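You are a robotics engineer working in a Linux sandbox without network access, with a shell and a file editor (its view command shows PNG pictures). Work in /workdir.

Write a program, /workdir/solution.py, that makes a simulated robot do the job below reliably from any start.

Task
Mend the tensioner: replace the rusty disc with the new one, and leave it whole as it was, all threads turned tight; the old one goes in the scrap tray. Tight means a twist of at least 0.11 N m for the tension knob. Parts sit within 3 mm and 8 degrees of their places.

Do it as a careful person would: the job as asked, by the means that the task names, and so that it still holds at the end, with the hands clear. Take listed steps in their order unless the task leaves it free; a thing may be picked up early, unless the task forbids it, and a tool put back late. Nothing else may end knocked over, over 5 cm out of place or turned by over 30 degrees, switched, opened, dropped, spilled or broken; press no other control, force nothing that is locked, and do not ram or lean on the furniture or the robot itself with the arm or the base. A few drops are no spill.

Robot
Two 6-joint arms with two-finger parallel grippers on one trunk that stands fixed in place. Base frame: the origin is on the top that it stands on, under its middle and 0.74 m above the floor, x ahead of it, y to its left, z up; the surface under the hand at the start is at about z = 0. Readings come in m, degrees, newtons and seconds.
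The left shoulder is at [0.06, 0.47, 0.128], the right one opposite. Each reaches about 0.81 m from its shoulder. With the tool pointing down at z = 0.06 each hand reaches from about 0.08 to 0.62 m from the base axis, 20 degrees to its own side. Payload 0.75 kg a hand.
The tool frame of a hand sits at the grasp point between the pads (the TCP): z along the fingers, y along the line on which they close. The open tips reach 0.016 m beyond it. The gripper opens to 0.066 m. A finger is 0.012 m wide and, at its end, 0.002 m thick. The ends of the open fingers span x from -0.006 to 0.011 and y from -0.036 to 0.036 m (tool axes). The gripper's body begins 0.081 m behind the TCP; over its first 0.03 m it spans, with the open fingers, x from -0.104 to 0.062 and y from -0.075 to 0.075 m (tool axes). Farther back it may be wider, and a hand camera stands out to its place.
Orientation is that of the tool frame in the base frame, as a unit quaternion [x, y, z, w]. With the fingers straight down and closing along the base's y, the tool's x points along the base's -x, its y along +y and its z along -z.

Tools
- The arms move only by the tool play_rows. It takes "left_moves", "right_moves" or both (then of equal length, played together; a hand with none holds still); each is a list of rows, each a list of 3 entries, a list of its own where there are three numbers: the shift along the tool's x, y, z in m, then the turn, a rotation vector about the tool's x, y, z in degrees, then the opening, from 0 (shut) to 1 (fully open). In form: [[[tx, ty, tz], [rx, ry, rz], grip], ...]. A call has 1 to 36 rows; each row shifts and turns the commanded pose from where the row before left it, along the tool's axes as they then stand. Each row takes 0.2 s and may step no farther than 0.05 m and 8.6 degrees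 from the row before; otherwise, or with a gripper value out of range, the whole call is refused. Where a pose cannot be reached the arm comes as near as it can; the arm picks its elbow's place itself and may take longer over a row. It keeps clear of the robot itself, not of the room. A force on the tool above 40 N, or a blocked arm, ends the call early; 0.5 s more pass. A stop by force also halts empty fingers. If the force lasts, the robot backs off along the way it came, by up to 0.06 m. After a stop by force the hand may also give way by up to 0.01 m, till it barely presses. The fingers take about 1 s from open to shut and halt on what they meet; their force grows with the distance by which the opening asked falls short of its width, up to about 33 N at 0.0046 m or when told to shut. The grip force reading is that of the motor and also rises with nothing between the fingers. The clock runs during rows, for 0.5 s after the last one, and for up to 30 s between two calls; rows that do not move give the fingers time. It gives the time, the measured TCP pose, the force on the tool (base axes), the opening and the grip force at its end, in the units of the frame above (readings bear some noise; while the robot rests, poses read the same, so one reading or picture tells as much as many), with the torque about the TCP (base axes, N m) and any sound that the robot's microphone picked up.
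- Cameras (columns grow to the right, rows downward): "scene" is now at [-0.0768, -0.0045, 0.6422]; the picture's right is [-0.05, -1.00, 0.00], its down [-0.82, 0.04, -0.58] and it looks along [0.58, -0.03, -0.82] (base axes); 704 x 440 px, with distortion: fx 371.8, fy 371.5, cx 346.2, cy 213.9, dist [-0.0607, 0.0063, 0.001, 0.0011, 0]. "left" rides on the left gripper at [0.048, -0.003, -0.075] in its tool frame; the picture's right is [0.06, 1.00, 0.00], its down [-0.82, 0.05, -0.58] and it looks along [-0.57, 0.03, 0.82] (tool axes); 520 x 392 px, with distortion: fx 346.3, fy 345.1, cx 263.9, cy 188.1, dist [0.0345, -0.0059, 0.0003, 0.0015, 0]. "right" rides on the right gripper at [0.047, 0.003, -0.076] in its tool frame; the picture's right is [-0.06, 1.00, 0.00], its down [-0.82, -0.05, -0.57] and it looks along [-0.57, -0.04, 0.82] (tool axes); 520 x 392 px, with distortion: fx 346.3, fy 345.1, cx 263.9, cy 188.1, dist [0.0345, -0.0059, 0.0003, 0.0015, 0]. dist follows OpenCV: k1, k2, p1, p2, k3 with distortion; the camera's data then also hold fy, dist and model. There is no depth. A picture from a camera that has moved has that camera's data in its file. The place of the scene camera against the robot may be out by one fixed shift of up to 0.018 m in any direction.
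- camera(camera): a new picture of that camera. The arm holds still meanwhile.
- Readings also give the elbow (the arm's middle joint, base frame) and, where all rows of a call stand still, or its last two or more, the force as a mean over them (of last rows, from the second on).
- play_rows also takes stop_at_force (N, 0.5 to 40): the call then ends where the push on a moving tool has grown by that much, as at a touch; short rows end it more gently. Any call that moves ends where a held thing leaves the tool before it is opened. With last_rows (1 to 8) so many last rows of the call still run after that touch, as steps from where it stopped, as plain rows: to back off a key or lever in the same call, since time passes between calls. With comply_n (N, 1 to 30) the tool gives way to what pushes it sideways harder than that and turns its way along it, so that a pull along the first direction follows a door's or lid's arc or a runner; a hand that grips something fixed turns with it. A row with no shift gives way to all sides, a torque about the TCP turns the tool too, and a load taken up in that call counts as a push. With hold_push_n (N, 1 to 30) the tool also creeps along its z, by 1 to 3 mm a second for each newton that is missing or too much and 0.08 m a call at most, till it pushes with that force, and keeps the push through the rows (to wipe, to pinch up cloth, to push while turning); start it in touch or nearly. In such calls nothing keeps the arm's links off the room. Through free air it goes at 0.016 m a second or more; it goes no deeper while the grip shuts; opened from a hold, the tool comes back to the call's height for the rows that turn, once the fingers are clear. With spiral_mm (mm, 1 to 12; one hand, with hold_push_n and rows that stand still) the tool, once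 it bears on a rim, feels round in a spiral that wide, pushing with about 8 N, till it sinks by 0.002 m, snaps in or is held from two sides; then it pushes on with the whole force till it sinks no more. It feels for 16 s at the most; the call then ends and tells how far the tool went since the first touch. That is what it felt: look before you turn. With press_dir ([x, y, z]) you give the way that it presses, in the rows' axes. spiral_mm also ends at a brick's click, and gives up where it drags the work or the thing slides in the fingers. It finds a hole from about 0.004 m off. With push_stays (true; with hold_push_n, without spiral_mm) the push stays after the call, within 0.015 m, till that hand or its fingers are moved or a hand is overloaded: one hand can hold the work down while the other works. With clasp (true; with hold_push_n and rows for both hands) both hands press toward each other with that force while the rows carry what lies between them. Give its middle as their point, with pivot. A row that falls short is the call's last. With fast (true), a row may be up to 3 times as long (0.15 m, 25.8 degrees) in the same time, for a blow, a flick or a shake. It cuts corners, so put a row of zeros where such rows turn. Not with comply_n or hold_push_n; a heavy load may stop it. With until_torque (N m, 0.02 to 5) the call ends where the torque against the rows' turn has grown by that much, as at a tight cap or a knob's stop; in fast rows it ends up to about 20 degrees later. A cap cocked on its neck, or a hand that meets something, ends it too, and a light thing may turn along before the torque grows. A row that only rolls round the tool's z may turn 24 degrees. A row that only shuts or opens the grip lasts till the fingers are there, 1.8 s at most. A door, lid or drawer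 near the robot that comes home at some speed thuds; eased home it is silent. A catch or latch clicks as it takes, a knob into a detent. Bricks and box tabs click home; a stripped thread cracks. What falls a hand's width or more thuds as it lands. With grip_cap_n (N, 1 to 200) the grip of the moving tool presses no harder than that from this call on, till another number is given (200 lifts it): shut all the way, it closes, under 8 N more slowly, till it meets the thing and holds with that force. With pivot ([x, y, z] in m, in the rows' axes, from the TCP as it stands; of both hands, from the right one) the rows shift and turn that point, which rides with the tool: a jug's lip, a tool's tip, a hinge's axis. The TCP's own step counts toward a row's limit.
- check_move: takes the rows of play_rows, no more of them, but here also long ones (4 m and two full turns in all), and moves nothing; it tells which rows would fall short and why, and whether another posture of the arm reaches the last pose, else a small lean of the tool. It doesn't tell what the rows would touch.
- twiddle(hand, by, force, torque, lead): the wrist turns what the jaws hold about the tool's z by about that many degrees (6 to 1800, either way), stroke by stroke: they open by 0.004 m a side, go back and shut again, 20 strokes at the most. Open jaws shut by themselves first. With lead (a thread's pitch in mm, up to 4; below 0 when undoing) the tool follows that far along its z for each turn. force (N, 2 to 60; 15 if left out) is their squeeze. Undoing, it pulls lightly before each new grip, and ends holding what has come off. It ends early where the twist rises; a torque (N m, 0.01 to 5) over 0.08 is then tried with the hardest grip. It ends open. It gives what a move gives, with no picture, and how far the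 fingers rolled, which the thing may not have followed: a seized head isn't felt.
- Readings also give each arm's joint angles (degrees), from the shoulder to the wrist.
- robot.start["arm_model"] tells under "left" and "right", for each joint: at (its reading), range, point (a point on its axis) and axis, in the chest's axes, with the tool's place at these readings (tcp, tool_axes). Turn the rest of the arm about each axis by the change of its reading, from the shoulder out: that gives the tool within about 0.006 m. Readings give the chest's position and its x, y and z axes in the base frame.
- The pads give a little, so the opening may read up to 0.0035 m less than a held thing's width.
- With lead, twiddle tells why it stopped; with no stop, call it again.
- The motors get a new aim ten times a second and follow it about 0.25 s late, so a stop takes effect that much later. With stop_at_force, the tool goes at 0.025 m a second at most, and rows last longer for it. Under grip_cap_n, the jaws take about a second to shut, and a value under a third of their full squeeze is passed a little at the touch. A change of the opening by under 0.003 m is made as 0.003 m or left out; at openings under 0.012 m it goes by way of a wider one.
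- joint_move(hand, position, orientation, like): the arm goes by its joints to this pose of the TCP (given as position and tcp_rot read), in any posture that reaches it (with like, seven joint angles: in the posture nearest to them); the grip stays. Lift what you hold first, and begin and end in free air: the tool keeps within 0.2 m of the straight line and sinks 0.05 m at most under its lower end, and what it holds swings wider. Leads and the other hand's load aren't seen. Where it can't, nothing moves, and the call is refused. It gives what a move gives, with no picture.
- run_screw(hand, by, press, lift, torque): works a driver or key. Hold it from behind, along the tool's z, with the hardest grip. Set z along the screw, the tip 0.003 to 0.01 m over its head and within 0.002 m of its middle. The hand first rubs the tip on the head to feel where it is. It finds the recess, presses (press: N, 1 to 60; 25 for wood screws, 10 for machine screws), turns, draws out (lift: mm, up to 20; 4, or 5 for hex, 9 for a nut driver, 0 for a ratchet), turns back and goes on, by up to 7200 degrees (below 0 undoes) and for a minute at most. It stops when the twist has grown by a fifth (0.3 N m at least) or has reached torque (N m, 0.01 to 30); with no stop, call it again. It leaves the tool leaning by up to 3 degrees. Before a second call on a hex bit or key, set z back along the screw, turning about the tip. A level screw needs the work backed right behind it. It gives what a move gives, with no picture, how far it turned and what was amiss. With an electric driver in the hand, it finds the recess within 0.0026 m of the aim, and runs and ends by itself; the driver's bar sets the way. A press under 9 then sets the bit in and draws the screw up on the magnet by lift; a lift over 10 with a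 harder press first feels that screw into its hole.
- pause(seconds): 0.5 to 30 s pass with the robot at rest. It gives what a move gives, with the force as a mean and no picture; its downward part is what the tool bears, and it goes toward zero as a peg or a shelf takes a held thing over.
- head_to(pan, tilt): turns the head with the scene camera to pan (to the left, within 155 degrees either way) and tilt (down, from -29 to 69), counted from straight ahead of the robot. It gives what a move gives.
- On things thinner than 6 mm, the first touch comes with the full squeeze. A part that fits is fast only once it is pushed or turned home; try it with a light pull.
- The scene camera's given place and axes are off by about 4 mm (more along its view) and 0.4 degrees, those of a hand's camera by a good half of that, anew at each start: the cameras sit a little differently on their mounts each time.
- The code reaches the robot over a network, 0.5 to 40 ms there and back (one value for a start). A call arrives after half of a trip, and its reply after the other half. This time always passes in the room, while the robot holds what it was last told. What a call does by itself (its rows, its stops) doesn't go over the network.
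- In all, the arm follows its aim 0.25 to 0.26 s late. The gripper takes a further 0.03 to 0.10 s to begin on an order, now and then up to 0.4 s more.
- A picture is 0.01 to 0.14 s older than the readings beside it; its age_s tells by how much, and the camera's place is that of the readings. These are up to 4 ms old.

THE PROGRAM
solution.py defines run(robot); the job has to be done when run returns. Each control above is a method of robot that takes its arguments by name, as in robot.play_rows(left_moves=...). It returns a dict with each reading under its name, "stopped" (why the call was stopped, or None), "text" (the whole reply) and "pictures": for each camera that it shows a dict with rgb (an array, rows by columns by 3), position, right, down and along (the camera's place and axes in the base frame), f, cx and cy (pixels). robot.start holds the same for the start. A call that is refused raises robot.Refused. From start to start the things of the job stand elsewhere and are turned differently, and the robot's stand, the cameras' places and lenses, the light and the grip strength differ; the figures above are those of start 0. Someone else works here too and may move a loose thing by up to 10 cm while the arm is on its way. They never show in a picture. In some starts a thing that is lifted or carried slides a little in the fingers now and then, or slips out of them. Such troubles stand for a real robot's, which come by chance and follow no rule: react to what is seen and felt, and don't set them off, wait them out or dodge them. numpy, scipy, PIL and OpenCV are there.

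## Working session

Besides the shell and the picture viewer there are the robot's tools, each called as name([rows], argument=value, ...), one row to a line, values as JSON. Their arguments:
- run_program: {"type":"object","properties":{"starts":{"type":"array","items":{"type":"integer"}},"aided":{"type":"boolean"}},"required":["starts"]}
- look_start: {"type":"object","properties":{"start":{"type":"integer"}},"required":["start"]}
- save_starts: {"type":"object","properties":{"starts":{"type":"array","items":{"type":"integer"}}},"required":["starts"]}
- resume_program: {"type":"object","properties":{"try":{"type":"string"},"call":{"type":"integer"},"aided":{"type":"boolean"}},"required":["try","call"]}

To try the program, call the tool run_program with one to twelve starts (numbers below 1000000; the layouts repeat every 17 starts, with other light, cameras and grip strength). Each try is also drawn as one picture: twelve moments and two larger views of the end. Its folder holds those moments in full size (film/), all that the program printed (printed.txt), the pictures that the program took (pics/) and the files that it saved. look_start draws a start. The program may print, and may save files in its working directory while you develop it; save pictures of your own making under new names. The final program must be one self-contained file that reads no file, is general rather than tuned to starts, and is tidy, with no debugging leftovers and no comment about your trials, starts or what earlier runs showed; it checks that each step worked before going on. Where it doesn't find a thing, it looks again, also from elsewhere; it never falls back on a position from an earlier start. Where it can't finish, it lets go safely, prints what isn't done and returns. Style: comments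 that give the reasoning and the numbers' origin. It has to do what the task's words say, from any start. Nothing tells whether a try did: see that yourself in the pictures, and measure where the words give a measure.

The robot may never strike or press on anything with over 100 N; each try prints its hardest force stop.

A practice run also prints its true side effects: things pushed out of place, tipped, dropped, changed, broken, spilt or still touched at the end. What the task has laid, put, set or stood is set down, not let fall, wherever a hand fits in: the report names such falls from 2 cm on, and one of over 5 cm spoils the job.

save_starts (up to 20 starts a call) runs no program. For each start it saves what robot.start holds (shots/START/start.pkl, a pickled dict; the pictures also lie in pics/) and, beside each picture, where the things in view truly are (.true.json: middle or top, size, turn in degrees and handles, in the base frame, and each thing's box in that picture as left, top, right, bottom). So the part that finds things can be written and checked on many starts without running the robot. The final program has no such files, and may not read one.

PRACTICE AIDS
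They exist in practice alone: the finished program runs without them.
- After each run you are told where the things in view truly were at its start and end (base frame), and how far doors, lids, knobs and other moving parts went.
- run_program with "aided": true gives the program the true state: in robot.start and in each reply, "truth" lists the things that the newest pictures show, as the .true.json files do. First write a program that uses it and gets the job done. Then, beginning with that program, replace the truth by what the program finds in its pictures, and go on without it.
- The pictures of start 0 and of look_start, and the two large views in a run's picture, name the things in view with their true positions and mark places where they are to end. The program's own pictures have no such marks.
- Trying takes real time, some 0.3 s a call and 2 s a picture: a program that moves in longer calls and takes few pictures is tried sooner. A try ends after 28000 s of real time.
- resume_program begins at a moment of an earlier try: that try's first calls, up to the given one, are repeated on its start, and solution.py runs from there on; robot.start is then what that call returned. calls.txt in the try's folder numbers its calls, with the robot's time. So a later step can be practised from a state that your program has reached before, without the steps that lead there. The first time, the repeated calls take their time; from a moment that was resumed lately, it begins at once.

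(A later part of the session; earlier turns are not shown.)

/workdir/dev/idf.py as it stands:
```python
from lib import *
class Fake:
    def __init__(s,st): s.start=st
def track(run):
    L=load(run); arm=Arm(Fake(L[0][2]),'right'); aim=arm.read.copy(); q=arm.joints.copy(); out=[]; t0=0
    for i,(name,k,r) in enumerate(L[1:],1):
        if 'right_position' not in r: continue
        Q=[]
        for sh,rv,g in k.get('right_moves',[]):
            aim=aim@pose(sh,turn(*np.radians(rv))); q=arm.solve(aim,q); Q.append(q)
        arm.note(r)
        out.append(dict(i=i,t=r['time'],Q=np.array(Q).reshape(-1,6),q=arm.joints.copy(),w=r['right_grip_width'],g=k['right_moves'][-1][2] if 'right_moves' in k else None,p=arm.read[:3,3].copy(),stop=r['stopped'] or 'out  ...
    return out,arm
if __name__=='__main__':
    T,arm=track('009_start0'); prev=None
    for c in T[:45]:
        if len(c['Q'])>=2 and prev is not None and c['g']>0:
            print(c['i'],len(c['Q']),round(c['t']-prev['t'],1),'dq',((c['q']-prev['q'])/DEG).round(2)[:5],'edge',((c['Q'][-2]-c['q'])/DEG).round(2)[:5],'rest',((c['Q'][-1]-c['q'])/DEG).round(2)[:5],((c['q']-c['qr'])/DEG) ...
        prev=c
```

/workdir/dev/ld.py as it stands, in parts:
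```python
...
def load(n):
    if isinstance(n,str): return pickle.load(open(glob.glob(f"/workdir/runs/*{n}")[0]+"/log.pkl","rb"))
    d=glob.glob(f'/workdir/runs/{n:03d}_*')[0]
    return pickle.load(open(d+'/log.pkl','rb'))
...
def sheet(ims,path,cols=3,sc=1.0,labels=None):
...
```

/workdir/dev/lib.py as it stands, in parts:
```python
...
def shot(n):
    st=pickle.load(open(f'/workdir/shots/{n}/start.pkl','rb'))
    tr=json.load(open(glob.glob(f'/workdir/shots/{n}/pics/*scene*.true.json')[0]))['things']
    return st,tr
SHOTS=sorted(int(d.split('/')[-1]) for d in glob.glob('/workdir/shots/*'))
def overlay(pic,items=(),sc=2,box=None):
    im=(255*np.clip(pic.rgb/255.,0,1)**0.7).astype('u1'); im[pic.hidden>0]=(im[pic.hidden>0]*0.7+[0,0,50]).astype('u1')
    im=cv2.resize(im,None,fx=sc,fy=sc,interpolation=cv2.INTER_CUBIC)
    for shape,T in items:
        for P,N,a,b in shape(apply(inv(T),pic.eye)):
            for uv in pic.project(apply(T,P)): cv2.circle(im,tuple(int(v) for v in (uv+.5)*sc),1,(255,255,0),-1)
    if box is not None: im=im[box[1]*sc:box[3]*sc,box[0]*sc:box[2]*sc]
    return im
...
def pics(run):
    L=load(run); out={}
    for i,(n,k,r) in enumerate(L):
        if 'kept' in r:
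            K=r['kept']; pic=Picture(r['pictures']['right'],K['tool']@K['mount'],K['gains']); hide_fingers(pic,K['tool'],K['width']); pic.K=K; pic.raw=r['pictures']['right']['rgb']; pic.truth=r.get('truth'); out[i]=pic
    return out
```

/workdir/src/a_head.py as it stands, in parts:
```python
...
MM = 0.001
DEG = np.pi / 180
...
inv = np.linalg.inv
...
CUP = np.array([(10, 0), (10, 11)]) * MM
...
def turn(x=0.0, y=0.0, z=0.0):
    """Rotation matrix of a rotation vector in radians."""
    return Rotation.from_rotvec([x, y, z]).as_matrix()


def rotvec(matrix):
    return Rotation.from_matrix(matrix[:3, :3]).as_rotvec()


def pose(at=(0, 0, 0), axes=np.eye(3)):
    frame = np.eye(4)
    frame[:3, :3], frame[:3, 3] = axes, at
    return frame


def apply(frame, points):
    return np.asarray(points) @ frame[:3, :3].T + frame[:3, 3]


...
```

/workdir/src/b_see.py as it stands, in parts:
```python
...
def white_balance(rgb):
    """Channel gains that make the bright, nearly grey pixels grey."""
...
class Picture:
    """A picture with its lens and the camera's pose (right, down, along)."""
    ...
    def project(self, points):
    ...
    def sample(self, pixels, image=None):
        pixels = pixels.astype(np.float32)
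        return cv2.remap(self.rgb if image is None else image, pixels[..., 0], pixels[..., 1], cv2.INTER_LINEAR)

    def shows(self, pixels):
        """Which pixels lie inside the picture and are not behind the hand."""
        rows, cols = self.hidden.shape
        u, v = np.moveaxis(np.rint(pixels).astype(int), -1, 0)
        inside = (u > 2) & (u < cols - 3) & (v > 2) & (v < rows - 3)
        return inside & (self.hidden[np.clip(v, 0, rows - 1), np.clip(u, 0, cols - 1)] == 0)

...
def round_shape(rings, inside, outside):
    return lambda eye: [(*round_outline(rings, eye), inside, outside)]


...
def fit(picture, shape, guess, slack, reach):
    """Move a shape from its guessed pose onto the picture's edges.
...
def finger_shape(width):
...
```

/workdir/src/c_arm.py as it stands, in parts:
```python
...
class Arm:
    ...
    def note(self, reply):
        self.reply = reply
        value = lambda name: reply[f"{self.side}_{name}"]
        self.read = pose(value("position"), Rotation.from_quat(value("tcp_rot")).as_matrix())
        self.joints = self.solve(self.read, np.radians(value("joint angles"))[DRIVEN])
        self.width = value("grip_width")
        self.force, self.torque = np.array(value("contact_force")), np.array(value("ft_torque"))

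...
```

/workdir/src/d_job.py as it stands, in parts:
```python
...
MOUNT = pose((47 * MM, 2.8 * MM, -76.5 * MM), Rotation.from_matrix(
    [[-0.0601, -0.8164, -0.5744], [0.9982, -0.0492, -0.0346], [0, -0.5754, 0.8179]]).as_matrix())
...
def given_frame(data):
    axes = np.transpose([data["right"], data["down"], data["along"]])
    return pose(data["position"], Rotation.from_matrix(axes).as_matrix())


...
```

```bash
cd /workdir && cat > /tmp/v3.py <<'E'
import sys; sys.path.insert(0,'/workdir/dev')
from idf import *
for run,rng in (('011_start13',range(82,102)),('011_start1',range(90,106)),('011_start6',range(84,103))):
    T,arm=track(run); prev=None
    print(run)
    for c in T:
        if c['i'] in rng and len(c['Q'])>=2:
            way=np.sign(np.round((c['Q'][-2]-c['Q'][-1])/DEG,2))
            print(c['i'],len(c['Q']),'q',(c['q']/DEG).round(1)[:5],'way',way[:5].astype(int),'edge',((c['Q'][-2]-c['q'])/DEG).round(2)[:5],'q-qr',((c['q']-c['qr'])/DEG).round(2)[:5],'F',c['F'],c['stop'] and 'STOP')
E
python /tmp/v3.py
```

```text
011_start13
83 6 q [50.8 15.4 99.   4.6 63.9] way [ 1  1  1  1 -1] edge [-0.07  0.74  0.41  0.39 -0.43] q-qr [ 0.03 -0.01 -0.06 -0.01  0.08] F [0.4, 0.0, -0.8] False
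85 2 q [50.8 15.3 99.2  4.6 63.7] way [0 0 0 0 0] edge [-0.21 -0.1  -0.14  0.24  0.11] q-qr [ 0.03  0.03  0.06 -0.02 -0.14] F [1.1, 0.6, 0.0] False
86 14 q [50.2 11.6 93.3  4.5 73.7] way [-1 -1 -1  0  1] edge [-0.08 -1.52 -0.42  0.07  0.33] q-qr [-0.05  0.04  0.    0.03  0.08] F [-0.4, -0.8, -1.1] False
89 36 q [ 65.8  55.8  20.5  -0.4 107.9] way [-1 -1 -1  1 -1] edge [-0.14 -3.19 -4.08  0.41 -1.01] q-qr [-0.07 -0.49  0.85  0.05 -0.48] F [3.6, 5.1, 0.5] False
90 9 q [65.9 63.2 19.9 -0.9 95.2] way [ 0 -1  1  1 -1] edge [-0.16  0.91 -7.58  0.48  3.94] q-qr [-0.   -0.53  1.06 -0.05 -0.65] F [2.2, 6.1, -1.4] False
92 5 q [65.9 64.6 19.8 -0.7 93. ] way [ 1 -1 -1  1  1] edge [-0.12 -3.76  1.9   0.47 -1.18] q-qr [-0.02  0.01 -0.07  0.03  0.02] F [2.7, 5.9, -1.1] False
93 2 q [65.9 65.  15.5 -0.9 95.4] way [0 0 0 0 0] edge [-0.21  0.65 -1.04  0.33  0.43] q-qr [-0.   -0.59  1.14 -0.   -0.59] F [-1.0, -2.6, 0.2] False
94 16 q [65.9 63.5 14.4 -0.8 98.8] way [-1 -1  1  1 -1] edge [-0.24 -4.75 -1.7   0.64  4.21] q-qr [-0.03 -0.61  1.27  0.05 -0.64] F [0.0, -1.1, -0.7] STOP
96 22 q [50.2 11.2 85.6  5.  80. ] way [-1 -1 -1  1 -1] edge [-0.63 -2.49 -4.14  0.03  6.05] q-qr [-0.01  0.05 -0.05  0.01 -0.01] F [3.0, 3.5, 0.9] False
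97 16 q [ 28.5 -16.5 130.2   1.4  69. ] way [ 1  1 -1  1  1] edge [-0.89 -2.18 -3.59 -0.56  7.75] q-qr [-0.01 -0.07  0.    0.03  0.  ] F [0.3, 0.1, 2.2] False
99 6 q [ 30.   -9.9 134.3   1.5  57.7] way [ 1  1 -1 -1 -1] edge [-0.87 -3.95 -2.36 -0.81  8.  ] q-qr [ 0.05 -0.06 -0.03  0.04  0.08] F [1.2, 1.1, -0.9] False
101 5 q [ 29.8  -6.1 137.3   1.6  50.8] way [-1  1 -1 -1 -1] edge [-1.17 -4.64 -1.82 -1.18  8.16] q-qr [-0.08 -0.02 -0.06  0.09  0.08] F [1.2, 0.9, 0.9] False
011_start1
90 2 q [ 58.7  14.1 102.4   1.2  64. ] way [0 0 0 0 0] edge [-0.16 -0.47  0.04  0.39 -0.22] q-qr [ 0.02  0.05  0.   -0.08  0.03] F [0.8, 1.7, -0.2] False
91 14 q [58.7 10.2 96.2  1.1 74.1] way [ 0 -1 -1 -1  1] edge [-0.06 -1.64 -0.21  0.36 -0.03] q-qr [ 0.07 -0.03 -0.01 -0.06  0.03] F [0.1, 1.8, 0.4] False
94 22 q [74.  57.1 33.3  0.5 71.9] way [ 0  1  1  0 -1] edge [-0.07 -2.54  1.96  0.33 -1.17] q-qr [-0.06  0.1  -0.26  0.06  0.17] F [3.5, 10.0, -0.1] False
96 5 q [74.1 64.2 17.9  0.2 76.7] way [ 1 -1 -1 -1  1] edge [-0.06  0.88 -4.13  0.53  1.69] q-qr [ 0.   -0.1   0.21 -0.04 -0.04] F [1.0, 2.4, 0.0] False
97 2 q [74.1 55.4 36.5 -0.  67.4] way [0 0 0 0 0] edge [-0.07 -2.25 -0.12  0.59 -0.4 ] q-qr [-0.04 -0.06  0.15 -0.01 -0.13] F [2.4, 9.6, 0.2] False
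98 9 q [74.  39.  52.8  0.3 69.5] way [ 1 -1  1  1 -1] edge [-0.05 -2.36  4.48  0.55 -2.54] q-qr [ 0.02 -0.09  0.13  0.04 -0.02] F [-0.9, -4.5, -1.1] False
100 19 q [ 58.8  35.6  38.7   1.  105.2] way [-1 -1  1  1  1] edge [-0.34 -1.97  3.82  0.58  1.89] q-qr [ 0.04  0.   -0.06 -0.08  0.06] F [-2.9, -5.7, -1.8] False
101 23 q [ 50.2  -0.3 105.8   1.2  74.6] way [0 1 1 1 1] edge [-0.19  0.17  4.76  0.37  0.44] q-qr [ 0.07 -0.09  0.04  0.01 -0.06] F [0.9, 0.3, -0.9] False
103 12 q [ 49.8  -6.1 124.7   1.3  60.4] way [ 1 -1  1  0 -1] edge [ 0.17 -1.65  7.32  0.32 -1.8 ] q-qr [ 0.12 -0.01 -0.02 -0.07 -0.01] F [-2.1, -1.7, -0.6] False
105 14 q [ 50.1  -3.4 138.1   1.1  60.3] way [ 1 -1  1 -1  1] edge [-0.16  2.7  -4.05  0.53 -7.71] q-qr [ 0.02 -0.07  0.04  0.04 -0.01] F [0.5, 1.3, 4.6] STOP
011_start6
84 4 q [62.5 22.  90.5 -0.3 68.7] way [-1 -1  1  1  1] edge [-0.14 -1.57  0.52  0.29 -0.07] q-qr [-0.04  0.03 -0.05 -0.07  0.02] F [1.1, 1.5, 0.0] False
86 2 q [62.5 22.  90.6 -0.3 68.7] way [0 0 0 0 0] edge [-0.11 -0.5  -0.06  0.16 -0.12] q-qr [-0.01 -0.04  0.09  0.03 -0.16] F [-1.1, -1.9, -0.5] False
87 14 q [62.5 18.9 84.1 -0.2 78.2] way [ 0 -1 -1  0  1] edge [-0.07 -1.82 -0.27  0.09  0.19] q-qr [ 0.01 -0.08  0.02  0.1  -0.05] F [1.4, 2.6, 0.5] False
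90 36 q [73.9 62.6 26.2  1.5 61.8] way [-1  1 -1 -1  1] edge [-0.18  4.05  2.44  0.37  1.52] q-qr [-0.03  0.   -0.   -0.02  0.02] F [-3.2, -12.7, 15.1] False
91 5 q [73.8 68.4 12.4  2.8 60.2] way [ 0  1 -1  1  1] edge [-0.1  -1.06  4.76  0.72 -2.7 ] q-qr [-0.02  0.46 -0.92 -0.16  0.49] F [-0.8, -2.3, 0.1] False
93 10 q [73.7 70.9 15.7  3.3 55.3] way [ 0  1 -1  1  1] edge [-0.04 -3.48  4.83  0.73 -2.5 ] q-qr [-0.07  0.46 -0.87  0.14  0.53] F [0.7, 4.7, 3.1] False
94 2 q [73.9 69.7 18.4  3.4 53.2] way [0 0 0 0 0] edge [-0.25  2.74 -6.11  0.28  3.61] q-qr [-0.02  0.16 -0.27  0.02  0.2 ] F [1.0, 1.7, 6.6] False
95 14 q [73.7 62.  12.1  3.2 61. ] way [-1  1 -1 -1  1] edge [-0.12  1.35 -0.2  -0.05  6.19] q-qr [ 0.01  0.86 -1.79 -0.    1.02] F [-0.2, -1.8, -0.8] STOP
97 21 q [62.6 19.4 77.5  0.2 82.6] way [-1 -1 -1  1  1] edge [ 0.03  0.96 -5.91 -0.97 10.36] q-qr [-0.03 -0.    0.01  0.    0.05] F [-0.4, -0.1, -0.7] False
98 19 q [ 61.9   0.9 114.   -0.   67.1] way [-1  1  1 -1  1] edge [-0.01 -0.24 -3.78 -1.35 12.11] q-qr [ 0.04  0.01  0.06 -0.05  0.08] F [2.3, 4.5, 1.0] False
100 5 q [ 61.7   3.  118.9  -0.1  59.2] way [-1  1  1 -1 -1] edge [-0.32 -1.53 -2.46 -1.55 12.03] q-qr [ 0.02 -0.04  0.07 -0.09 -0.1 ] F [1.7, 1.6, 0.5] False
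102 5 q [ 61.5   6.3 121.4  -0.4  53.2] way [-1  1  1 -1 -1] edge [-0.44 -2.64 -1.2  -1.54 11.98] q-qr [ 0.05 -0.   -0.01 -0.07 -0.  ] F [1.6, 1.7, -0.2] False
```

```bash
cd /workdir && cat > /tmp/v4.py <<'E'
import sys; sys.path.insert(0,'/workdir/dev')
from idf import *
for run,rng in (('011_start1',range(91,104)),('011_start13',range(86,100))):
    L=load(run); arm=Arm(Fake(L[0][2]),'right'); aim=arm.read.copy()
    for i,(name,k,r) in enumerate(L[1:],1):
        if 'right_position' not in r: continue
        mx=0
        for sh,rv,g in k.get('right_moves',[]):
            aim=aim@pose(sh,turn(*np.radians(rv)))
            if i in rng:
                w=apply(aim,apply(inv(arm.home),arm.points[5])); mx=max(mx,np.linalg.norm(w-arm.points[1]))
        arm.note(r)
        if i in rng:
            w=apply(arm.read,apply(inv(arm.home),arm.points[5]))
            print(i,len(k.get('right_moves',[])),r['time'],'aim-read',((aim-arm.read)[:3,3]/MM).round(1),(rotvec(aim@inv(arm.read))/DEG).round(1),'max wrist dist',round(mx,4),'now',round(np.linalg.norm(w-arm.points[1]),4),r['right_joint angles'],[l for l in r['text'].split('\n') if not l.startswith(('left','right_','chest','head','time','right joints'))])
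        if r['stopped']: aim=arm.read.copy()
    print(np.linalg.norm(arm.points[3]-arm.points[1]) , np.linalg.norm(arm.points[2]-arm.points[1]),np.linalg.norm(arm.points[4]-arm.points[2]),arm.points)
E
python /tmp/v4.py
```

```text
91 14 147.1 aim-read [-0.5  0.7  3.1] [ 0.8 -0.1 -0. ] max wrist dist 0.4109 now 0.4099 [58.6, 10.2, 0.0, 96.2, 1.2, 74.1, 62.7] []
94 22 153.0 aim-read [ 0.3  2.2 27.9] [ 2.7 -0.5  0.1] max wrist dist 0.6184 now 0.6162 [74.1, 57.0, 0.0, 33.6, 0.4, 71.7, 16.3] []
96 5 154.7 aim-read [0.  2.3 7.2] [0.9 0.3 0.3] max wrist dist 0.6331 now 0.6315 [74.1, 64.3, 0.0, 17.7, 0.2, 76.7, 16.3] []
97 2 155.8 aim-read [ 0.1  4.3 27. ] [ 2.8 -0.3  0.1] max wrist dist 0.6187 now 0.6178 [74.1, 55.5, 0.0, 36.4, 0.0, 67.5, 16.0] []
98 9 158.2 aim-read [0.2 3.5 9. ] [1.2 0.  0.1] max wrist dist 0.6268 now 0.5752 [74.0, 39.1, 0.0, 52.7, 0.3, 69.5, 15.9] []
100 19 162.8 aim-read [ 3.3  3.8 -1.9] [0.9 0.  0.2] max wrist dist 0.6139 now 0.5454 [58.8, 35.6, 0.0, 38.8, 1.1, 105.1, 63.2] []
101 23 168.0 aim-read [ 4.3  5.3 11. ] [ 2.  -1.2  0.2] max wrist dist 0.5313 now 0.3654 [50.1, -0.2, 0.0, 105.8, 1.2, 74.7, -5.6] []
103 12 171.0 aim-read [ 3.   6.4 -4.6] [0.  0.3 0.1] max wrist dist 0.3408 now 0.2981 [49.7, -6.1, 0.0, 124.7, 1.4, 60.4, -6.4] []
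0.4264430325377588 0.30588045050313367 0.2999981999946 [[ 0.0601 -0.47    0.0799]
 [ 0.0601 -0.47    0.1279]
 [ 0.0886 -0.4374  0.4307]
 [ 0.2156 -0.2921  0.4829]
 [ 0.2792 -0.2194  0.5091]
 [ 0.2786 -0.2198  0.4043]]
86 14 141.9 aim-read [-0.2 -0.   4.4] [ 0.5 -0.3  0.1] max wrist dist 0.4246 now 0.4234 [50.2, 11.6, 0.0, 93.3, 4.5, 73.6, 53.2] []
89 36 150.8 aim-read [-0.1 -1.  20. ] [ 1.9 -0.6  0.1] max wrist dist 0.5794 now 0.5719 [65.9, 56.3, 0.0, 19.7, -0.5, 108.4, -22.5] []
90 9 153.2 aim-read [ 1.6  3.2 22.9] [ 1.9 -0.4  0.2] max wrist dist 0.5973 now 0.5958 [65.9, 63.7, 0.0, 18.8, -0.8, 95.9, -22.6] []
92 5 154.7 aim-read [ 1.6  2.2 22.6] [ 2.2 -0.7 -0.2] max wrist dist 0.5995 now 0.5999 [65.9, 64.6, 0.0, 19.9, -0.7, 93.0, -22.9] []
93 2 155.8 aim-read [ 1.1 -0.1 -1.4] [0.1 0.3 0.1] max wrist dist 0.6011 now 0.6008 [65.9, 65.6, 0.0, 14.4, -0.9, 96.0, -22.9] []
94 16 156.7 aim-read [-3.7 -8.4 50.3] [ 1.5 -0.2 -0.3] max wrist dist 0.5985 now 0.5959 [65.9, 64.1, 0.0, 13.1, -0.8, 99.4, -23.1] ['right hand out of reach, approached as far as the arm can: row 2 (row 2: the arm is stretched; short by 0.01 m and 0.0 degrees)']
96 22 161.7 aim-read [-2.8 -9.6 33.9] [-0.3  0.1  0. ] max wrist dist 0.5902 now 0.4441 [50.2, 11.2, 0.0, 85.7, 5.0, 80.0, 53.8] []
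97 16 165.4 aim-read [-4.7 -9.  28.7] [-1.2  1.1 -0.1] max wrist dist 0.4426 now 0.2543 [28.5, -16.4, 0.0, 130.2, 1.4, 69.0, 31.7] []
99 6 167.2 aim-read [ -5.7 -10.1  31.4] [-0.9  0.7 -0.3] max wrist dist 0.2584 now 0.253 [29.9, -9.8, 0.0, 134.3, 1.5, 57.6, 33.0] []
0.44251738948881997 0.30588945715732013 0.3000698918585469 [[ 0.0599 -0.47    0.0799]
 [ 0.0599 -0.47    0.1279]
 [ 0.1091 -0.4126  0.4243]
 [ 0.2341 -0.2668  0.4803]
 [ 0.2966 -0.1939  0.5083]
 [ 0.296  -0.1947  0.4035]]
```

```bash
cd /workdir && nproc && cat > /tmp/v5.py <<'E'
import sys; sys.path.insert(0,'/workdir/dev')
from idf import *
rows=[]
for run in ('011_start13','011_start1','011_start6','011_start4','010_start0','010_start2','010_start7'):
    T,arm=track(run); D=[]
    for c in T:
        if c['stop'] or c['q'][2]<30*DEG:
            if c['stop'] and len(c['Q']): break
            if c['q'][2]<30*DEG: break
        if len(c['Q'])>=4 and c['name']=='play_rows':
            d=(c['Q'][-2]-c['Q'][-1])/DEG
            if np.abs(d[1])<0.5 or abs(c['F'][2])>3: continue
            r=np.linalg.norm((c['p']-arm.points[0])[:2])
            D.append((r,np.sign(d[1]),(c['Q'][-2]-c['q'])[1]/DEG,np.sign(d[2])*(abs(d[2])>0.2),(c['Q'][-2]-c['q'])[2]/DEG,c['q'][1]/DEG))
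    D=np.array(D); 
    if len(D)<4: continue
    print(run,len(D))
    for w in (-1,1):
        s=D[D[:,1]==w]; s=s[s[:,0].argsort()]; print('  sh way',w,[(round(a,2),round(b,2)) for a,b in s[:,[0,2]]])
    for w in (-1,1):
        s=D[D[:,3]==w]; s=s[s[:,0].argsort()]; print('  el way',w,[(round(a,2),round(b,2)) for a,b in s[:,[0,4]]])
E
python /tmp/v5.py 2>&1 | sed 's/np.float64//g; s/[()]//g' | cut -c1-420
```

```text
2
011_start13 24
  sh way -1 [0.26, -0.98, 0.3, -1.11, 0.41, -1.48, 0.41, -1.75, 0.41, -1.27, 0.41, -1.52, 0.41, -1.31, 0.42, -1.57, 0.42, -1.38]
  sh way 1 [0.26, 0.8, 0.3, 0.56, 0.41, 0.68, 0.41, 0.57, 0.42, 0.69, 0.42, 0.74, 0.42, 0.58, 0.42, 0.16, 0.42, 0.59, 0.42, 0.76, 0.42, 0.36, 0.43, 0.72, 0.43, 0.56, 0.43, 0.28, 0.46, 0.07]
  el way -1 [0.26, -0.39, 0.3, -0.6, 0.41, -0.47, 0.41, -0.61, 0.41, -0.42, 0.41, -0.36, 0.42, -0.38, 0.42, -0.3, 0.43, -0.34, 0.43, 0.05, 0.46, 0.32]
  el way 1 [0.26, 0.27, 0.3, 0.43, 0.41, 0.88, 0.41, 0.37, 0.41, 0.24, 0.42, 0.13, 0.42, 0.41, 0.42, 0.41, 0.42, 0.41, 0.42, 0.45, 0.42, 0.41, 0.43, 0.46]
011_start1 30
  sh way -1 [0.2, -0.96, 0.32, -1.24, 0.4, -1.71, 0.4, -1.33, 0.4, -1.56, 0.4, -1.29, 0.4, -1.64, 0.4, -1.53, 0.4, -1.5, 0.4, -1.62, 0.4, -1.49, 0.4, -1.37]
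  sh way 1 [0.2, 1.36, 0.2, 1.13, 0.32, 1.02, 0.32, 0.89, 0.4, 0.85, 0.4, 0.29, 0.4, 0.69, 0.4, 0.49, 0.4, 0.74, 0.4, 0.54, 0.4, 0.77, 0.4, 0.38, 0.4, 0.79, 0.4, 0.71, 0.4, 0.35, 0.41, 0.59, 0.44, 0.46, 0.65, -2.54]
  el way -1 [0.2, -0.24, 0.32, -0.47, 0.4, -0.71, 0.4, -0.23, 0.4, -0.57, 0.4, -0.21, 0.4, -0.24, 0.4, -0.25, 0.4, -0.4, 0.4, -0.48, 0.41, -0.48, 0.44, -0.19]
  el way 1 [0.2, 0.33, 0.2, 0.39, 0.32, 0.35, 0.32, 0.7, 0.4, 0.4, 0.4, 0.35, 0.4, 0.37, 0.4, 0.62, 0.4, 0.46, 0.4, 0.38, 0.4, 0.51, 0.4, 0.48, 0.4, 0.28, 0.4, 0.4, 0.4, 0.31, 0.4, 0.21, 0.4, 0.52, 0.65, 1.96]
011_start6 26
  sh way -1 [0.26, -0.76, 0.3, -1.09, 0.44, -1.69, 0.44, -1.81, 0.44, -1.57, 0.44, -1.32, 0.44, -1.5, 0.44, -1.74, 0.44, -1.66, 0.44, -1.82, 0.44, -1.76]
  sh way 1 [0.26, 1.19, 0.26, 1.01, 0.3, 1.08, 0.3, 1.14, 0.44, 0.84, 0.44, 0.58, 0.44, 0.55, 0.44, 0.48, 0.44, 0.62, 0.45, 0.56, 0.45, 0.6, 0.45, 0.66, 0.45, 0.43, 0.46, 0.51, 0.49, 0.45]
  el way -1 [0.26, -0.56, 0.3, -0.35, 0.44, -0.2, 0.44, -0.6, 0.44, -0.19, 0.44, -0.27, 0.44, -0.41, 0.45, -0.07, 0.46, -0.21, 0.49, -0.12]
  el way 1 [0.26, 0.37, 0.26, 0.38, 0.3, 0.48, 0.3, 0.32, 0.44, 0.71, 0.44, 0.52, 0.44, 0.63, 0.44, 0.65, 0.44, 0.65, 0.44, 0.48, 0.44, 0.44, 0.44, 0.63, 0.44, 0.58, 0.45, 0.47, 0.45, 0.55, 0.45, 0.44]
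011_start4 18
  sh way -1 [0.3, -0.83, 0.43, -1.52, 0.43, -1.52, 0.43, -1.59, 0.43, -1.33, 0.43, -1.38]
  sh way 1 [0.3, 1.05, 0.3, 1.01, 0.43, 0.66, 0.43, 0.42, 0.43, 0.67, 0.43, 0.66, 0.43, 0.37, 0.43, 0.74, 0.43, 0.59, 0.43, 0.6, 0.46, 0.48, 0.47, 0.24]
  el way -1 [0.3, -0.44, 0.43, -0.23, 0.43, -0.21, 0.43, -0.44, 0.46, -0.24]
  el way 1 [0.3, 0.54, 0.3, 0.66, 0.43, 0.49, 0.43, 0.44, 0.43, 0.58, 0.43, 0.6, 0.43, 0.23, 0.43, 0.23, 0.43, 0.33, 0.43, 0.52, 0.43, 0.24, 0.43, 0.48, 0.47, 0.56]
010_start0 4
  sh way -1 [0.46, -1.86, 0.47, -1.74]
  sh way 1 [0.48, 0.15, 0.51, 0.13]
  el way -1 [0.48, 0.13]
  el way 1 [0.46, 0.32]
010_start2 4
  sh way -1 [0.4, -1.47, 0.41, -1.55]
  sh way 1 [0.42, 0.37, 0.44, 0.42]
  el way -1 [0.42, -0.52, 0.44, -0.38]
  el way 1 [0.4, 0.57, 0.41, 0.48]
010_start7 12
  sh way -1 [0.41, -1.6, 0.42, -1.63, 0.45, -1.51]
  sh way 1 [0.42, 0.4, 0.42, 0.2, 0.42, 0.48, 0.43, -0.03, 0.43, 0.49, 0.44, -0.13, 0.45, -0.14, 0.46, 0.3, 0.51, 0.29]
  el way -1 [0.42, -1.06, 0.43, -1.04, 0.43, -0.77, 0.44, -0.89, 0.45, -0.88, 0.45, -0.82, 0.46, -0.35, 0.51, -0.56]
  el way 1 [0.41, 0.7, 0.42, 0.74, 0.42, 0.77, 0.42, 0.55]
```

```bash
cd /workdir && grep -l check_move runs/*/calls.txt; cat > /tmp/v6.py <<'E'
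import sys; sys.path.insert(0,'/workdir/dev')
from idf import *
M={'left':[],'right':[]}
for n in SHOTS:
    st,tr=shot(n); o=[]
    for side in M:
        a=Arm(Fake(st),side); d=st['pictures'][side]; nom=inv(a.read)@given_frame(d); g=white_balance(d['rgb'])
        tool,good,share=fit(Picture(d,nom,g),finger_shape(a.width),pose(),np.r_[[5*MM]*3,[0.2*DEG]*3],20)
        M[side].append(np.r_[nom[:3,3]/MM,rotvec(nom@inv(MOUNT))/DEG,tool[:3,3]/MM,share,g])
for s in M:
    m=np.array(M[s]); print(s,'mean',m.mean(0).round(2)); print('  sd',m.std(0).round(2),'min share',m[:,9].min())
st,tr=shot(7)
for t in tr:
    if not any(k in t['name'] for k in ('spring','knob')): print({k:v for k,v in t.items() if k!='box'})
a=Arm(Fake(st),'left'); print(a.axes, a.limits/DEG)
E
python /tmp/v6.py
```

```text
runs/004_start1/calls.txt
left mean [ 46.91  -2.85 -76.39  -0.02   0.02  -6.87   0.04  -0.2    0.09   0.99   0.96   0.99   1.06]
  sd [0.54 0.57 0.2  0.05 0.08 0.06 1.92 1.26 2.25 0.06 0.03 0.01 0.04] min share 0.6041666666666666
right mean [ 47.05   2.77 -76.5    0.     0.    -0.     0.15  -0.45   0.1    0.99   0.96   0.99   1.05]
  sd [0.65 0.56 0.22 0.06 0.09 0.06 2.36 1.74 2.36 0.01 0.03 0.01 0.03] min share 0.9479166666666666
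{'name': 'tensioner deck', 'centre': [0.274, -0.092, 0.055], 'size': [0.25, 0.08, 0.084], 'yaw': -86.0, 'tilt': 8, 'foot_top_z': [0.008, 0.103]}
{'name': 'disc', 'centre': [0.269, -0.002, 0.058], 'size': [0.031, 0.029, 0.004], 'yaw': -86.0, 'tilt': 172, 'foot_top_z': [0.054, 0.062]}
{'name': 'disc', 'centre': [0.269, -0.002, 0.062], 'size': [0.031, 0.029, 0.004], 'yaw': -86.0, 'tilt': 8, 'foot_top_z': [0.057, 0.066]}
{'name': 'disc', 'centre': [0.273, -0.062, 0.058], 'size': [0.031, 0.029, 0.004], 'yaw': -86.0, 'tilt': 172, 'foot_top_z': [0.054, 0.062]}
{'name': 'disc', 'centre': [0.273, -0.062, 0.062], 'size': [0.031, 0.029, 0.004], 'yaw': -86.0, 'tilt': 8, 'foot_top_z': [0.057, 0.066]}
{'name': 'disc', 'centre': [0.277, -0.122, 0.058], 'size': [0.031, 0.029, 0.004], 'yaw': -86.0, 'tilt': 172, 'foot_top_z': [0.053, 0.062]}
{'name': 'new disc', 'centre': [0.235, -0.222, 0.023], 'size': [0.031, 0.029, 0.004], 'yaw': 87.0, 'tilt': 21, 'foot_top_z': [0.014, 0.033]}
{'name': 'disc', 'centre': [0.28, -0.182, 0.058], 'size': [0.031, 0.029, 0.004], 'yaw': -86.0, 'tilt': 172, 'foot_top_z': [0.054, 0.062]}
{'name': 'disc', 'centre': [0.281, -0.182, 0.062], 'size': [0.031, 0.029, 0.004], 'yaw': -86.0, 'tilt': 8, 'foot_top_z': [0.057, 0.066]}
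[[ 0.      0.     -1.    ]
 [ 0.8758  0.4826  0.    ]
 [ 0.8758  0.4826  0.    ]
 [-0.4145  0.7522 -0.5123]
 [ 0.8766  0.4813 -0.0025]
 [ 0.0079 -0.0091  0.9999]] [[-175.  175.]
 [-104.   70.]
 [   2.  178.]
 [-175.  175.]
 [-105.  126.]
 [-175.  175.]]
```

```bash
cd /workdir && cat > /tmp/v7.py <<'E'
import sys; sys.path.insert(0,'/workdir/dev')
from idf import *
for n in range(17):
    st,tr=shot(n); o={}
    for t in tr:
        c=t.get('centre') or t.get('top')
        o.setdefault(t['name'],[]).append((c[:2],t.get('yaw')))
    if n==0: print(o.keys())
    print(n,{k[:8]:v[0] for k,v in o.items() if any(s in k for s in('tray','deck','new','tensioner'))})
ims=[cv2.resize(shot(n)[0]['pictures']['scene']['rgb'],None,fx=1,fy=1) for n in (1,4,5,7)]
sheet(ims,'/tmp/a.png',2,1.0,[1,4,5,7])
E
python /tmp/v7.py
```

```text
dict_keys(['tensioner deck', 'disc', 'spring cup', 'tension spring', 'new disc'])
0 {'tensione': ([0.315, -0.04], -90.0), 'new disc': ([0.256, -0.211], 89.0)}
1 {'tensione': ([0.265, -0.09], -90.0), 'new disc': ([0.227, -0.265], 93.0)}
2 {'tensione': ([0.265, -0.09], -90.0), 'new disc': ([0.217, -0.256], 89.0)}
3 {'tensione': ([0.315, -0.04], -90.0), 'new disc': ([0.257, -0.28], 90.0)}
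4 {'tensione': ([0.215, -0.04], -90.0), 'new disc': ([0.176, -0.23], 90.0)}
5 {'tensione': ([0.216, -0.039], -93.0), 'new disc': ([0.156, -0.253], 88.0)}
6 {'tensione': ([0.265, -0.04], -90.0), 'new disc': ([0.213, -0.182], 89.0)}
7 {'tensione': ([0.274, -0.092], -86.0), 'new disc': ([0.235, -0.222], 87.0)}
8 {'tensione': ([0.315, -0.041], -90.0), 'new disc': ([0.277, -0.289], 90.0)}
9 {'tensione': ([0.265, -0.09], -90.0), 'new disc': ([0.184, -0.271], 85.0)}
10 {'tensione': ([0.215, -0.04], -90.0), 'new disc': ([0.165, -0.244], 89.0)}
11 {'tensione': ([0.215, -0.04], -90.0), 'new disc': ([0.161, -0.261], 90.0)}
12 {'tensione': ([0.315, -0.04], -90.0), 'new disc': ([0.221, -0.257], 84.0)}
13 {'tensione': ([0.315, -0.09], -90.0), 'new disc': ([0.269, -0.343], 89.0)}
14 {'tensione': ([0.215, -0.04], -90.0), 'new disc': ([0.185, -0.24], 90.0), 'scrap tr': ([0.195, 0.141], 167.0)}
15 {'tensione': ([0.265, -0.09], -90.0), 'new disc': ([0.227, -0.234], 91.0)}
16 {'tensione': ([0.315, -0.09], -90.0), 'new disc': ([0.281, -0.281], 94.0)}
```

View /tmp/a.png

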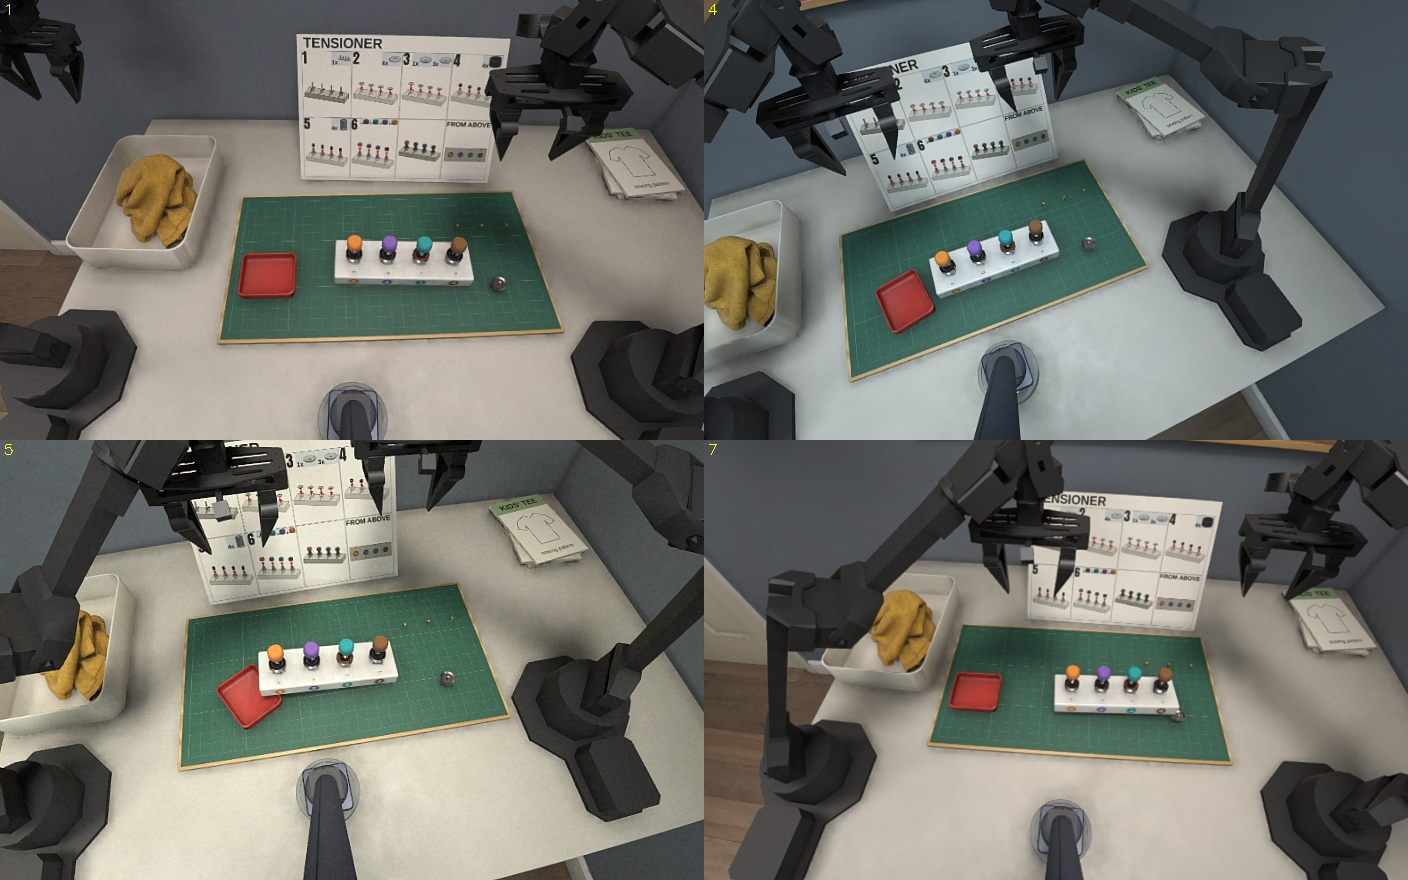

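```bash
cd /workdir && cat > /tmp/v8.py <<'E'
import sys; sys.path.insert(0,'/workdir/dev')
from idf import *
L=load('004_start1')
for n,k,r in L:
    if n=='check_move': print(k, r.keys()); print(r['text'][:900]); 
L=load('011_start6'); r=L[118][2]; print([l for l in r['text'].split('\n') if not l.startswith(('left','right_','chest','head','time','right joints'))], [k for k in r if not k.startswith(('left','right'))], [k for k in r if k.startswith('right')])
P=pics('011_start13'); ims=[overlay(P[k],sc=2,box=(130,40,400,260)) for k in (106,108,113,115,119,127,130,132,137,139,143,147)]
sheet(ims,'/tmp/a.png',4,0.85,(106,108,113,115,119,127,130,132,137,139,143,147))
E
python /tmp/v8.py
```

```text
{'right_moves': [[[0, 0, 0], [0, 0, 0], 1]]} dict_keys(['stopped', 'text', 'every row is in reach', 'pictures'])
every row is in reach
{'right_moves': [[[0, 0, -0.9], [0, 0, 0], 1]]} dict_keys(['stopped', 'text', 'right hand would fall short', 'pictures'])
right hand would fall short: row 1 (row 1: joint 5 at its end (1 is at the shoulder); short by 0.696 m and 0.0 degrees; no clear posture reaches the last pose from here)
['the right tool went since the first touch: [0.0096, -0.0121, -0.0198]', 'stopped in row 4 (right hand): it sank and bears again, or is held from two sides; the commanded pose is now the measured one'] ['stopped', 'text', 'time', 'the right tool went since the first touch', 'chest position', 'chest axes', 'head pan, tilt', 'stopped in row 4 (right hand)', 'truth', 'pictures'] ['right_position', 'right_tcp_rot', 'right_contact_force', 'right_mean force', 'right_ft_torque', 'right_grip_width', 'right_finger_force', 'right_joint angles', 'right_elbow', "right joints allow a turn about the tool's z of"]
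```

View /tmp/a.png

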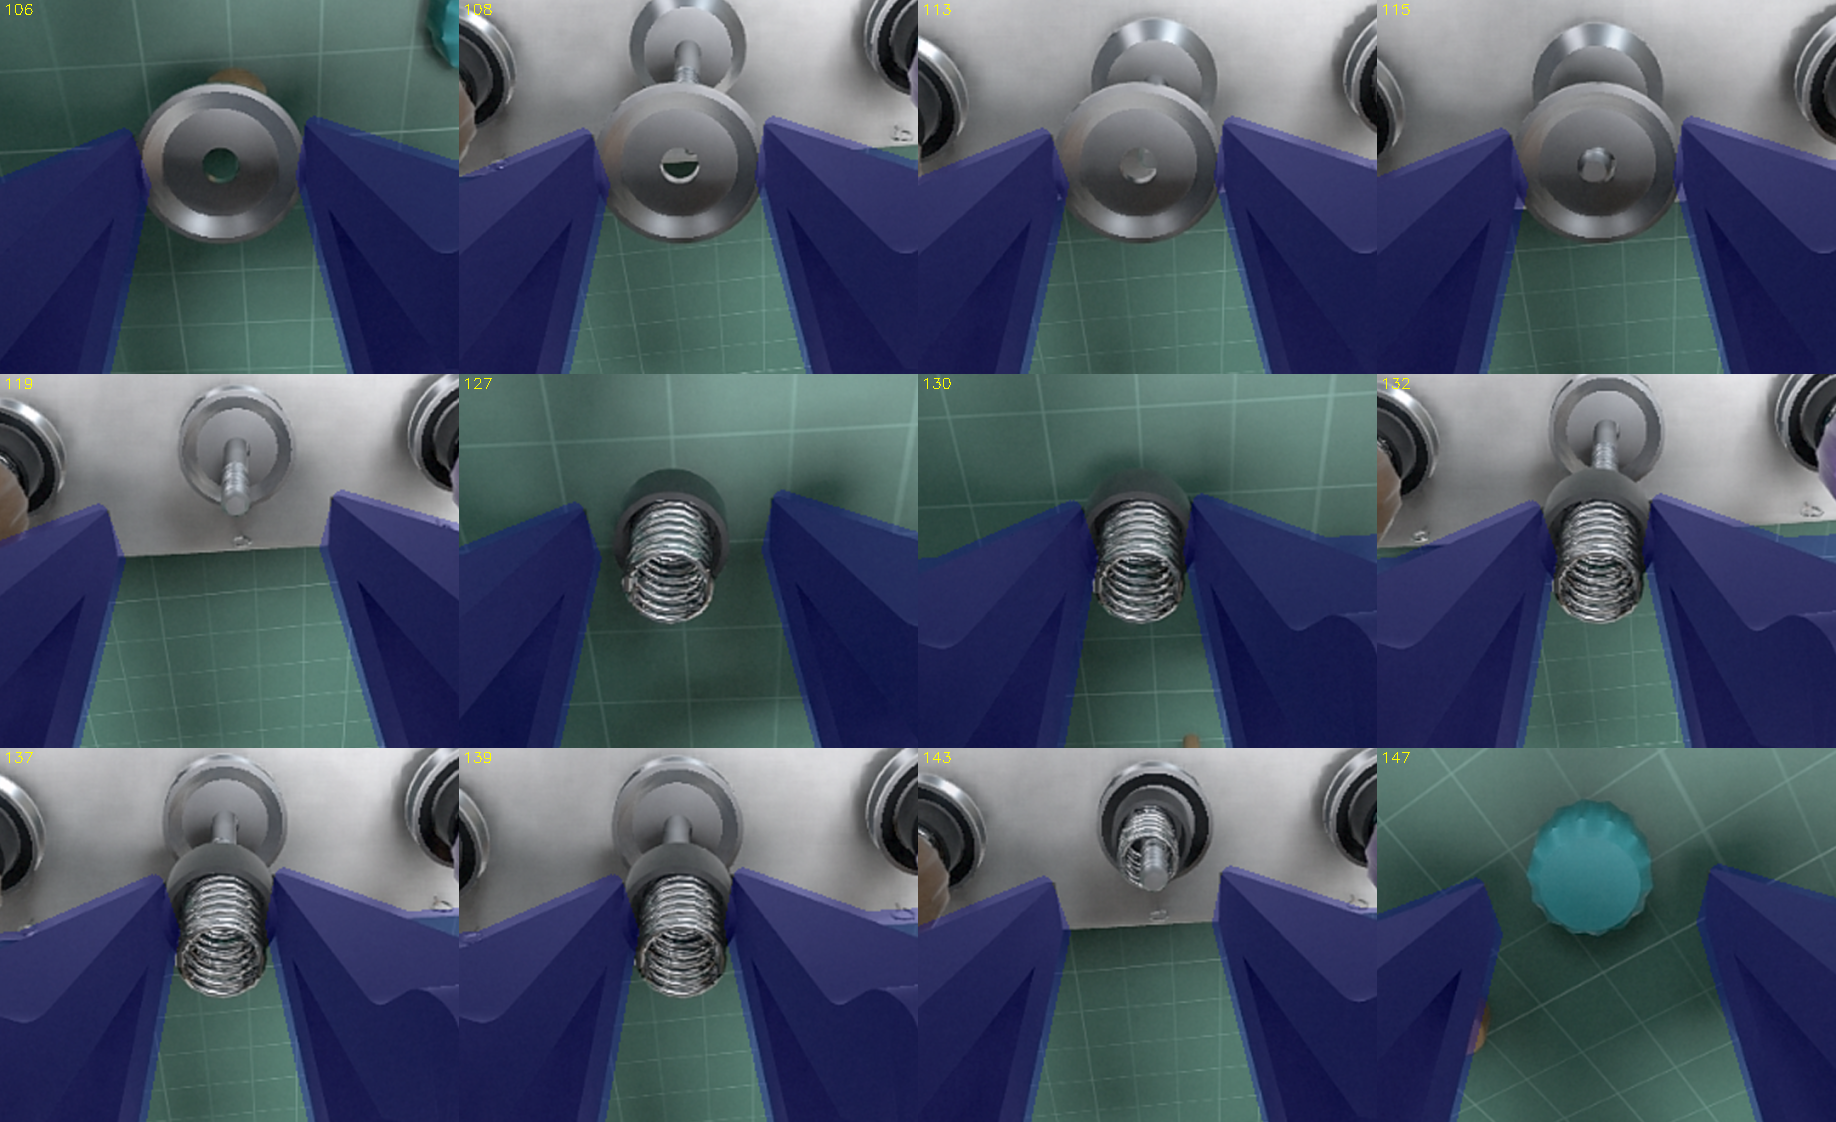

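```bash
cd /workdir && cat > /tmp/v9.py <<'E'
import sys; sys.path.insert(0,'/workdir/dev')
from idf import *
CS=np.array([(10,0),(10,11),(7,25)])*MM
def hsv(p,pts):
    px=p.project(pts); ok=p.shows(px); c=p.sample(px[None])[0][ok]
    h=cv2.cvtColor((c/255).astype('f4')[None],cv2.COLOR_RGB2HSV)[0]
    return np.percentile(h,[10,50,90],axis=0).T.round(2).tolist() if len(h) else None
for run,idx in (('011_start13',[74,76,130,132,137]),('011_start6',[72,74]),('011_start1',[79,81])):
    P=pics(run)
    for k in sorted(P):
        p=P[k]
        if p.K['held']!='spring cup' or p.K['width']<0.015: continue
        T=p.K['tool']@p.K['in_hand']
        a=np.linspace(-0.7,0.7,9); far=lambda r,z:apply(T,np.c_[r*np.cos(a),r*np.sin(a),np.full(9,z)]*MM)
        print(run,k,'cup',hsv(p,far(10,4)),'beyond',hsv(p,far(13,0)))
        for rings,ins,out in ((CUP,'black','not black'),(CS,'not mat','mat'),(CUP,'not white','white')):
            f,g,s=fit(p,round_shape(rings,ins,out),T,np.r_[2*MM,.3*MM,1*MM,0,0,0],10)
            print('     ',ins,(inv(T)@f)[:3,3]/MM,g,round(s,2))
E
python /tmp/v9.py
```

```text
011_start13 74 cup [[153.0, 206.21, 220.5], [0.05, 0.07, 0.18], [0.08, 0.11, 0.29]] beyond [[208.55, 216.3, 234.35], [0.05, 0.13, 0.21], [0.05, 0.1, 0.31]]
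      black [ 1.0694  0.0252 -0.4833] 12 0.36
      not mat [-0.6308  0.0922 -0.4192] 14 0.35
      not white [ 0.7894  0.0588 -0.2732] 8 0.24
011_start13 76 cup [[148.91, 209.58, 272.67], [0.03, 0.12, 0.24], [0.05, 0.09, 0.28]] beyond [[184.19, 200.58, 218.5], [0.07, 0.18, 0.31], [0.05, 0.07, 0.29]]
      black [ 1.4914 -0.0246 -1.0959] 18 0.53
      not mat [ 1.6604  0.197  -3.0723] 15 0.38
      not white [-1.2917  0.058  -0.2356] 7 0.21
011_start13 130 cup [[146.3, 198.18, 209.95], [0.02, 0.13, 0.17], [0.08, 0.17, 0.22]] beyond [[152.39, 189.58, 221.91], [0.09, 0.16, 0.41], [0.04, 0.08, 0.2]]
      black [ 1.0127  0.0751 -0.1814] 10 0.3
      not mat [-0.038   0.3219 -0.5177] 16 0.4
      not white [0.8349 0.1053 0.0838] 6 0.18
011_start13 132 cup [[39.27, 211.88, 223.41], [0.03, 0.07, 0.13], [0.09, 0.17, 0.24]] beyond [[202.61, 222.24, 238.02], [0.03, 0.07, 0.19], [0.08, 0.25, 0.34]]
      black [0.8922 0.2918 0.0051] 12 0.35
      not mat [-0.5245  0.2239 -0.0623] 18 0.45
      not white [ 0.9512  0.3556 -0.0401] 12 0.35
011_start13 137 cup [[34.64, 202.39, 223.17], [0.02, 0.06, 0.17], [0.08, 0.22, 0.27]] beyond [[205.9, 210.8, 223.3], [0.03, 0.09, 0.15], [0.08, 0.26, 0.33]]
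      black [ 1.2591  0.321  -0.3256] 10 0.29
      not mat [-0.5796  0.1818  0.0464] 19 0.46
      not white [ 1.1352  0.3653 -0.0213] 14 0.41
011_start13 139 cup [[164.08, 224.9, 235.42], [0.04, 0.09, 0.12], [0.1, 0.16, 0.21]] beyond [[191.76, 214.3, 238.35], [0.05, 0.14, 0.23], [0.04, 0.1, 0.32]]
      black [0.9219 0.3789 0.0137] 14 0.41
      not mat [-0.4319  0.3331 -0.1   ] 15 0.38
      not white [0.9194 0.4067 0.0185] 15 0.44
011_start6 72 cup [[39.19, 196.55, 268.25], [0.01, 0.03, 0.05], [0.13, 0.22, 0.36]] beyond [[19.23, 39.53, 230.75], [0.01, 0.04, 0.1], [0.11, 0.23, 0.41]]
      black [ 1.8844 -0.1261  0.2737] 10 0.3
      not mat [-0.7625  0.1573 -0.5471] 15 0.37
      not white [ 1.892  -0.068  -0.2529] 9 0.26
011_start6 74 cup [[73.92, 189.17, 206.99], [0.02, 0.06, 0.08], [0.14, 0.18, 0.23]] beyond [[49.9, 63.87, 221.72], [0.01, 0.03, 0.07], [0.11, 0.25, 0.29]]
      black [-1.911  -0.0382 -0.436 ] 4 0.12
      not mat [-1.0559  0.1359 -0.3668] 15 0.38
      not white [-1.8879  0.033  -0.3025] 5 0.16
011_start6 135 cup [[105.2, 172.06, 219.02], [0.02, 0.04, 0.12], [0.16, 0.22, 0.3]] beyond [[32.47, 174.82, 219.84], [0.01, 0.03, 0.09], [0.06, 0.22, 0.33]]
      black [ 0.1457 -0.1529 -0.4582] 21 0.64
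      not mat [-0.3406 -0.163  -1.4004] 17 0.42
      not white [-0.1489  0.0889 -0.0909] 6 0.18
011_start6 137 cup [[61.03, 202.42, 258.86], [0.01, 0.03, 0.07], [0.19, 0.29, 0.37]] beyond [[27.9, 156.01, 212.71], [0.02, 0.03, 0.1], [0.07, 0.3, 0.47]]
      black [ 1.8403 -0.4014  0.2912] 11 0.31
      not mat [-1.3065 -0.1091 -0.157 ] 13 0.33
      not white [ 1.5639 -0.2481  0.0534] 5 0.15
011_start6 142 cup [[59.53, 208.58, 322.02], [0.01, 0.02, 0.08], [0.17, 0.29, 0.36]] beyond [[30.2, 143.11, 237.63], [0.01, 0.03, 0.06], [0.07, 0.27, 0.44]]
      black [ 1.339  -0.0163  0.3159] 8 0.24
      not mat [-1.3105 -0.1679 -0.1341] 14 0.36
      not white [ 0.2556  0.1645 -0.0818] 4 0.12
011_start6 144 cup [[97.13, 211.71, 237.27], [0.02, 0.03, 0.06], [0.19, 0.27, 0.37]] beyond [[22.24, 168.01, 212.36], [0.01, 0.02, 0.09], [0.08, 0.28, 0.49]]
      black [-1.1854  0.0622 -0.1971] 9 0.27
      not mat [-1.2736 -0.2507 -0.1225] 14 0.37
      not white [-1.3274  0.0529 -0.1585] 9 0.27
011_start1 76 cup [[12.88, 200.23, 239.8], [0.02, 0.06, 0.11], [0.1, 0.19, 0.29]] beyond [[22.31, 213.69, 280.5], [0.01, 0.05, 0.09], [0.09, 0.21, 0.33]]
      black [ 0.1824 -0.1001 -0.1858] 13 0.39
      not mat [-1.6898 -0.0248 -0.4129] 15 0.38
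      not white [ 1.4722 -0.1521  0.1279] 14 0.41
011_start1 78 cup [[18.4, 223.93, 243.01], [0.03, 0.06, 0.08], [0.12, 0.21, 0.33]] beyond [[12.18, 189.62, 323.89], [0.02, 0.03, 0.1], [0.07, 0.2, 0.32]]
      black [ 0.0091 -0.1836 -0.5661] 14 0.42
      not mat [-1.3408  0.148  -0.5704] 14 0.35
      not white [-2.142   0.1347 -0.3898] 6 0.18
```

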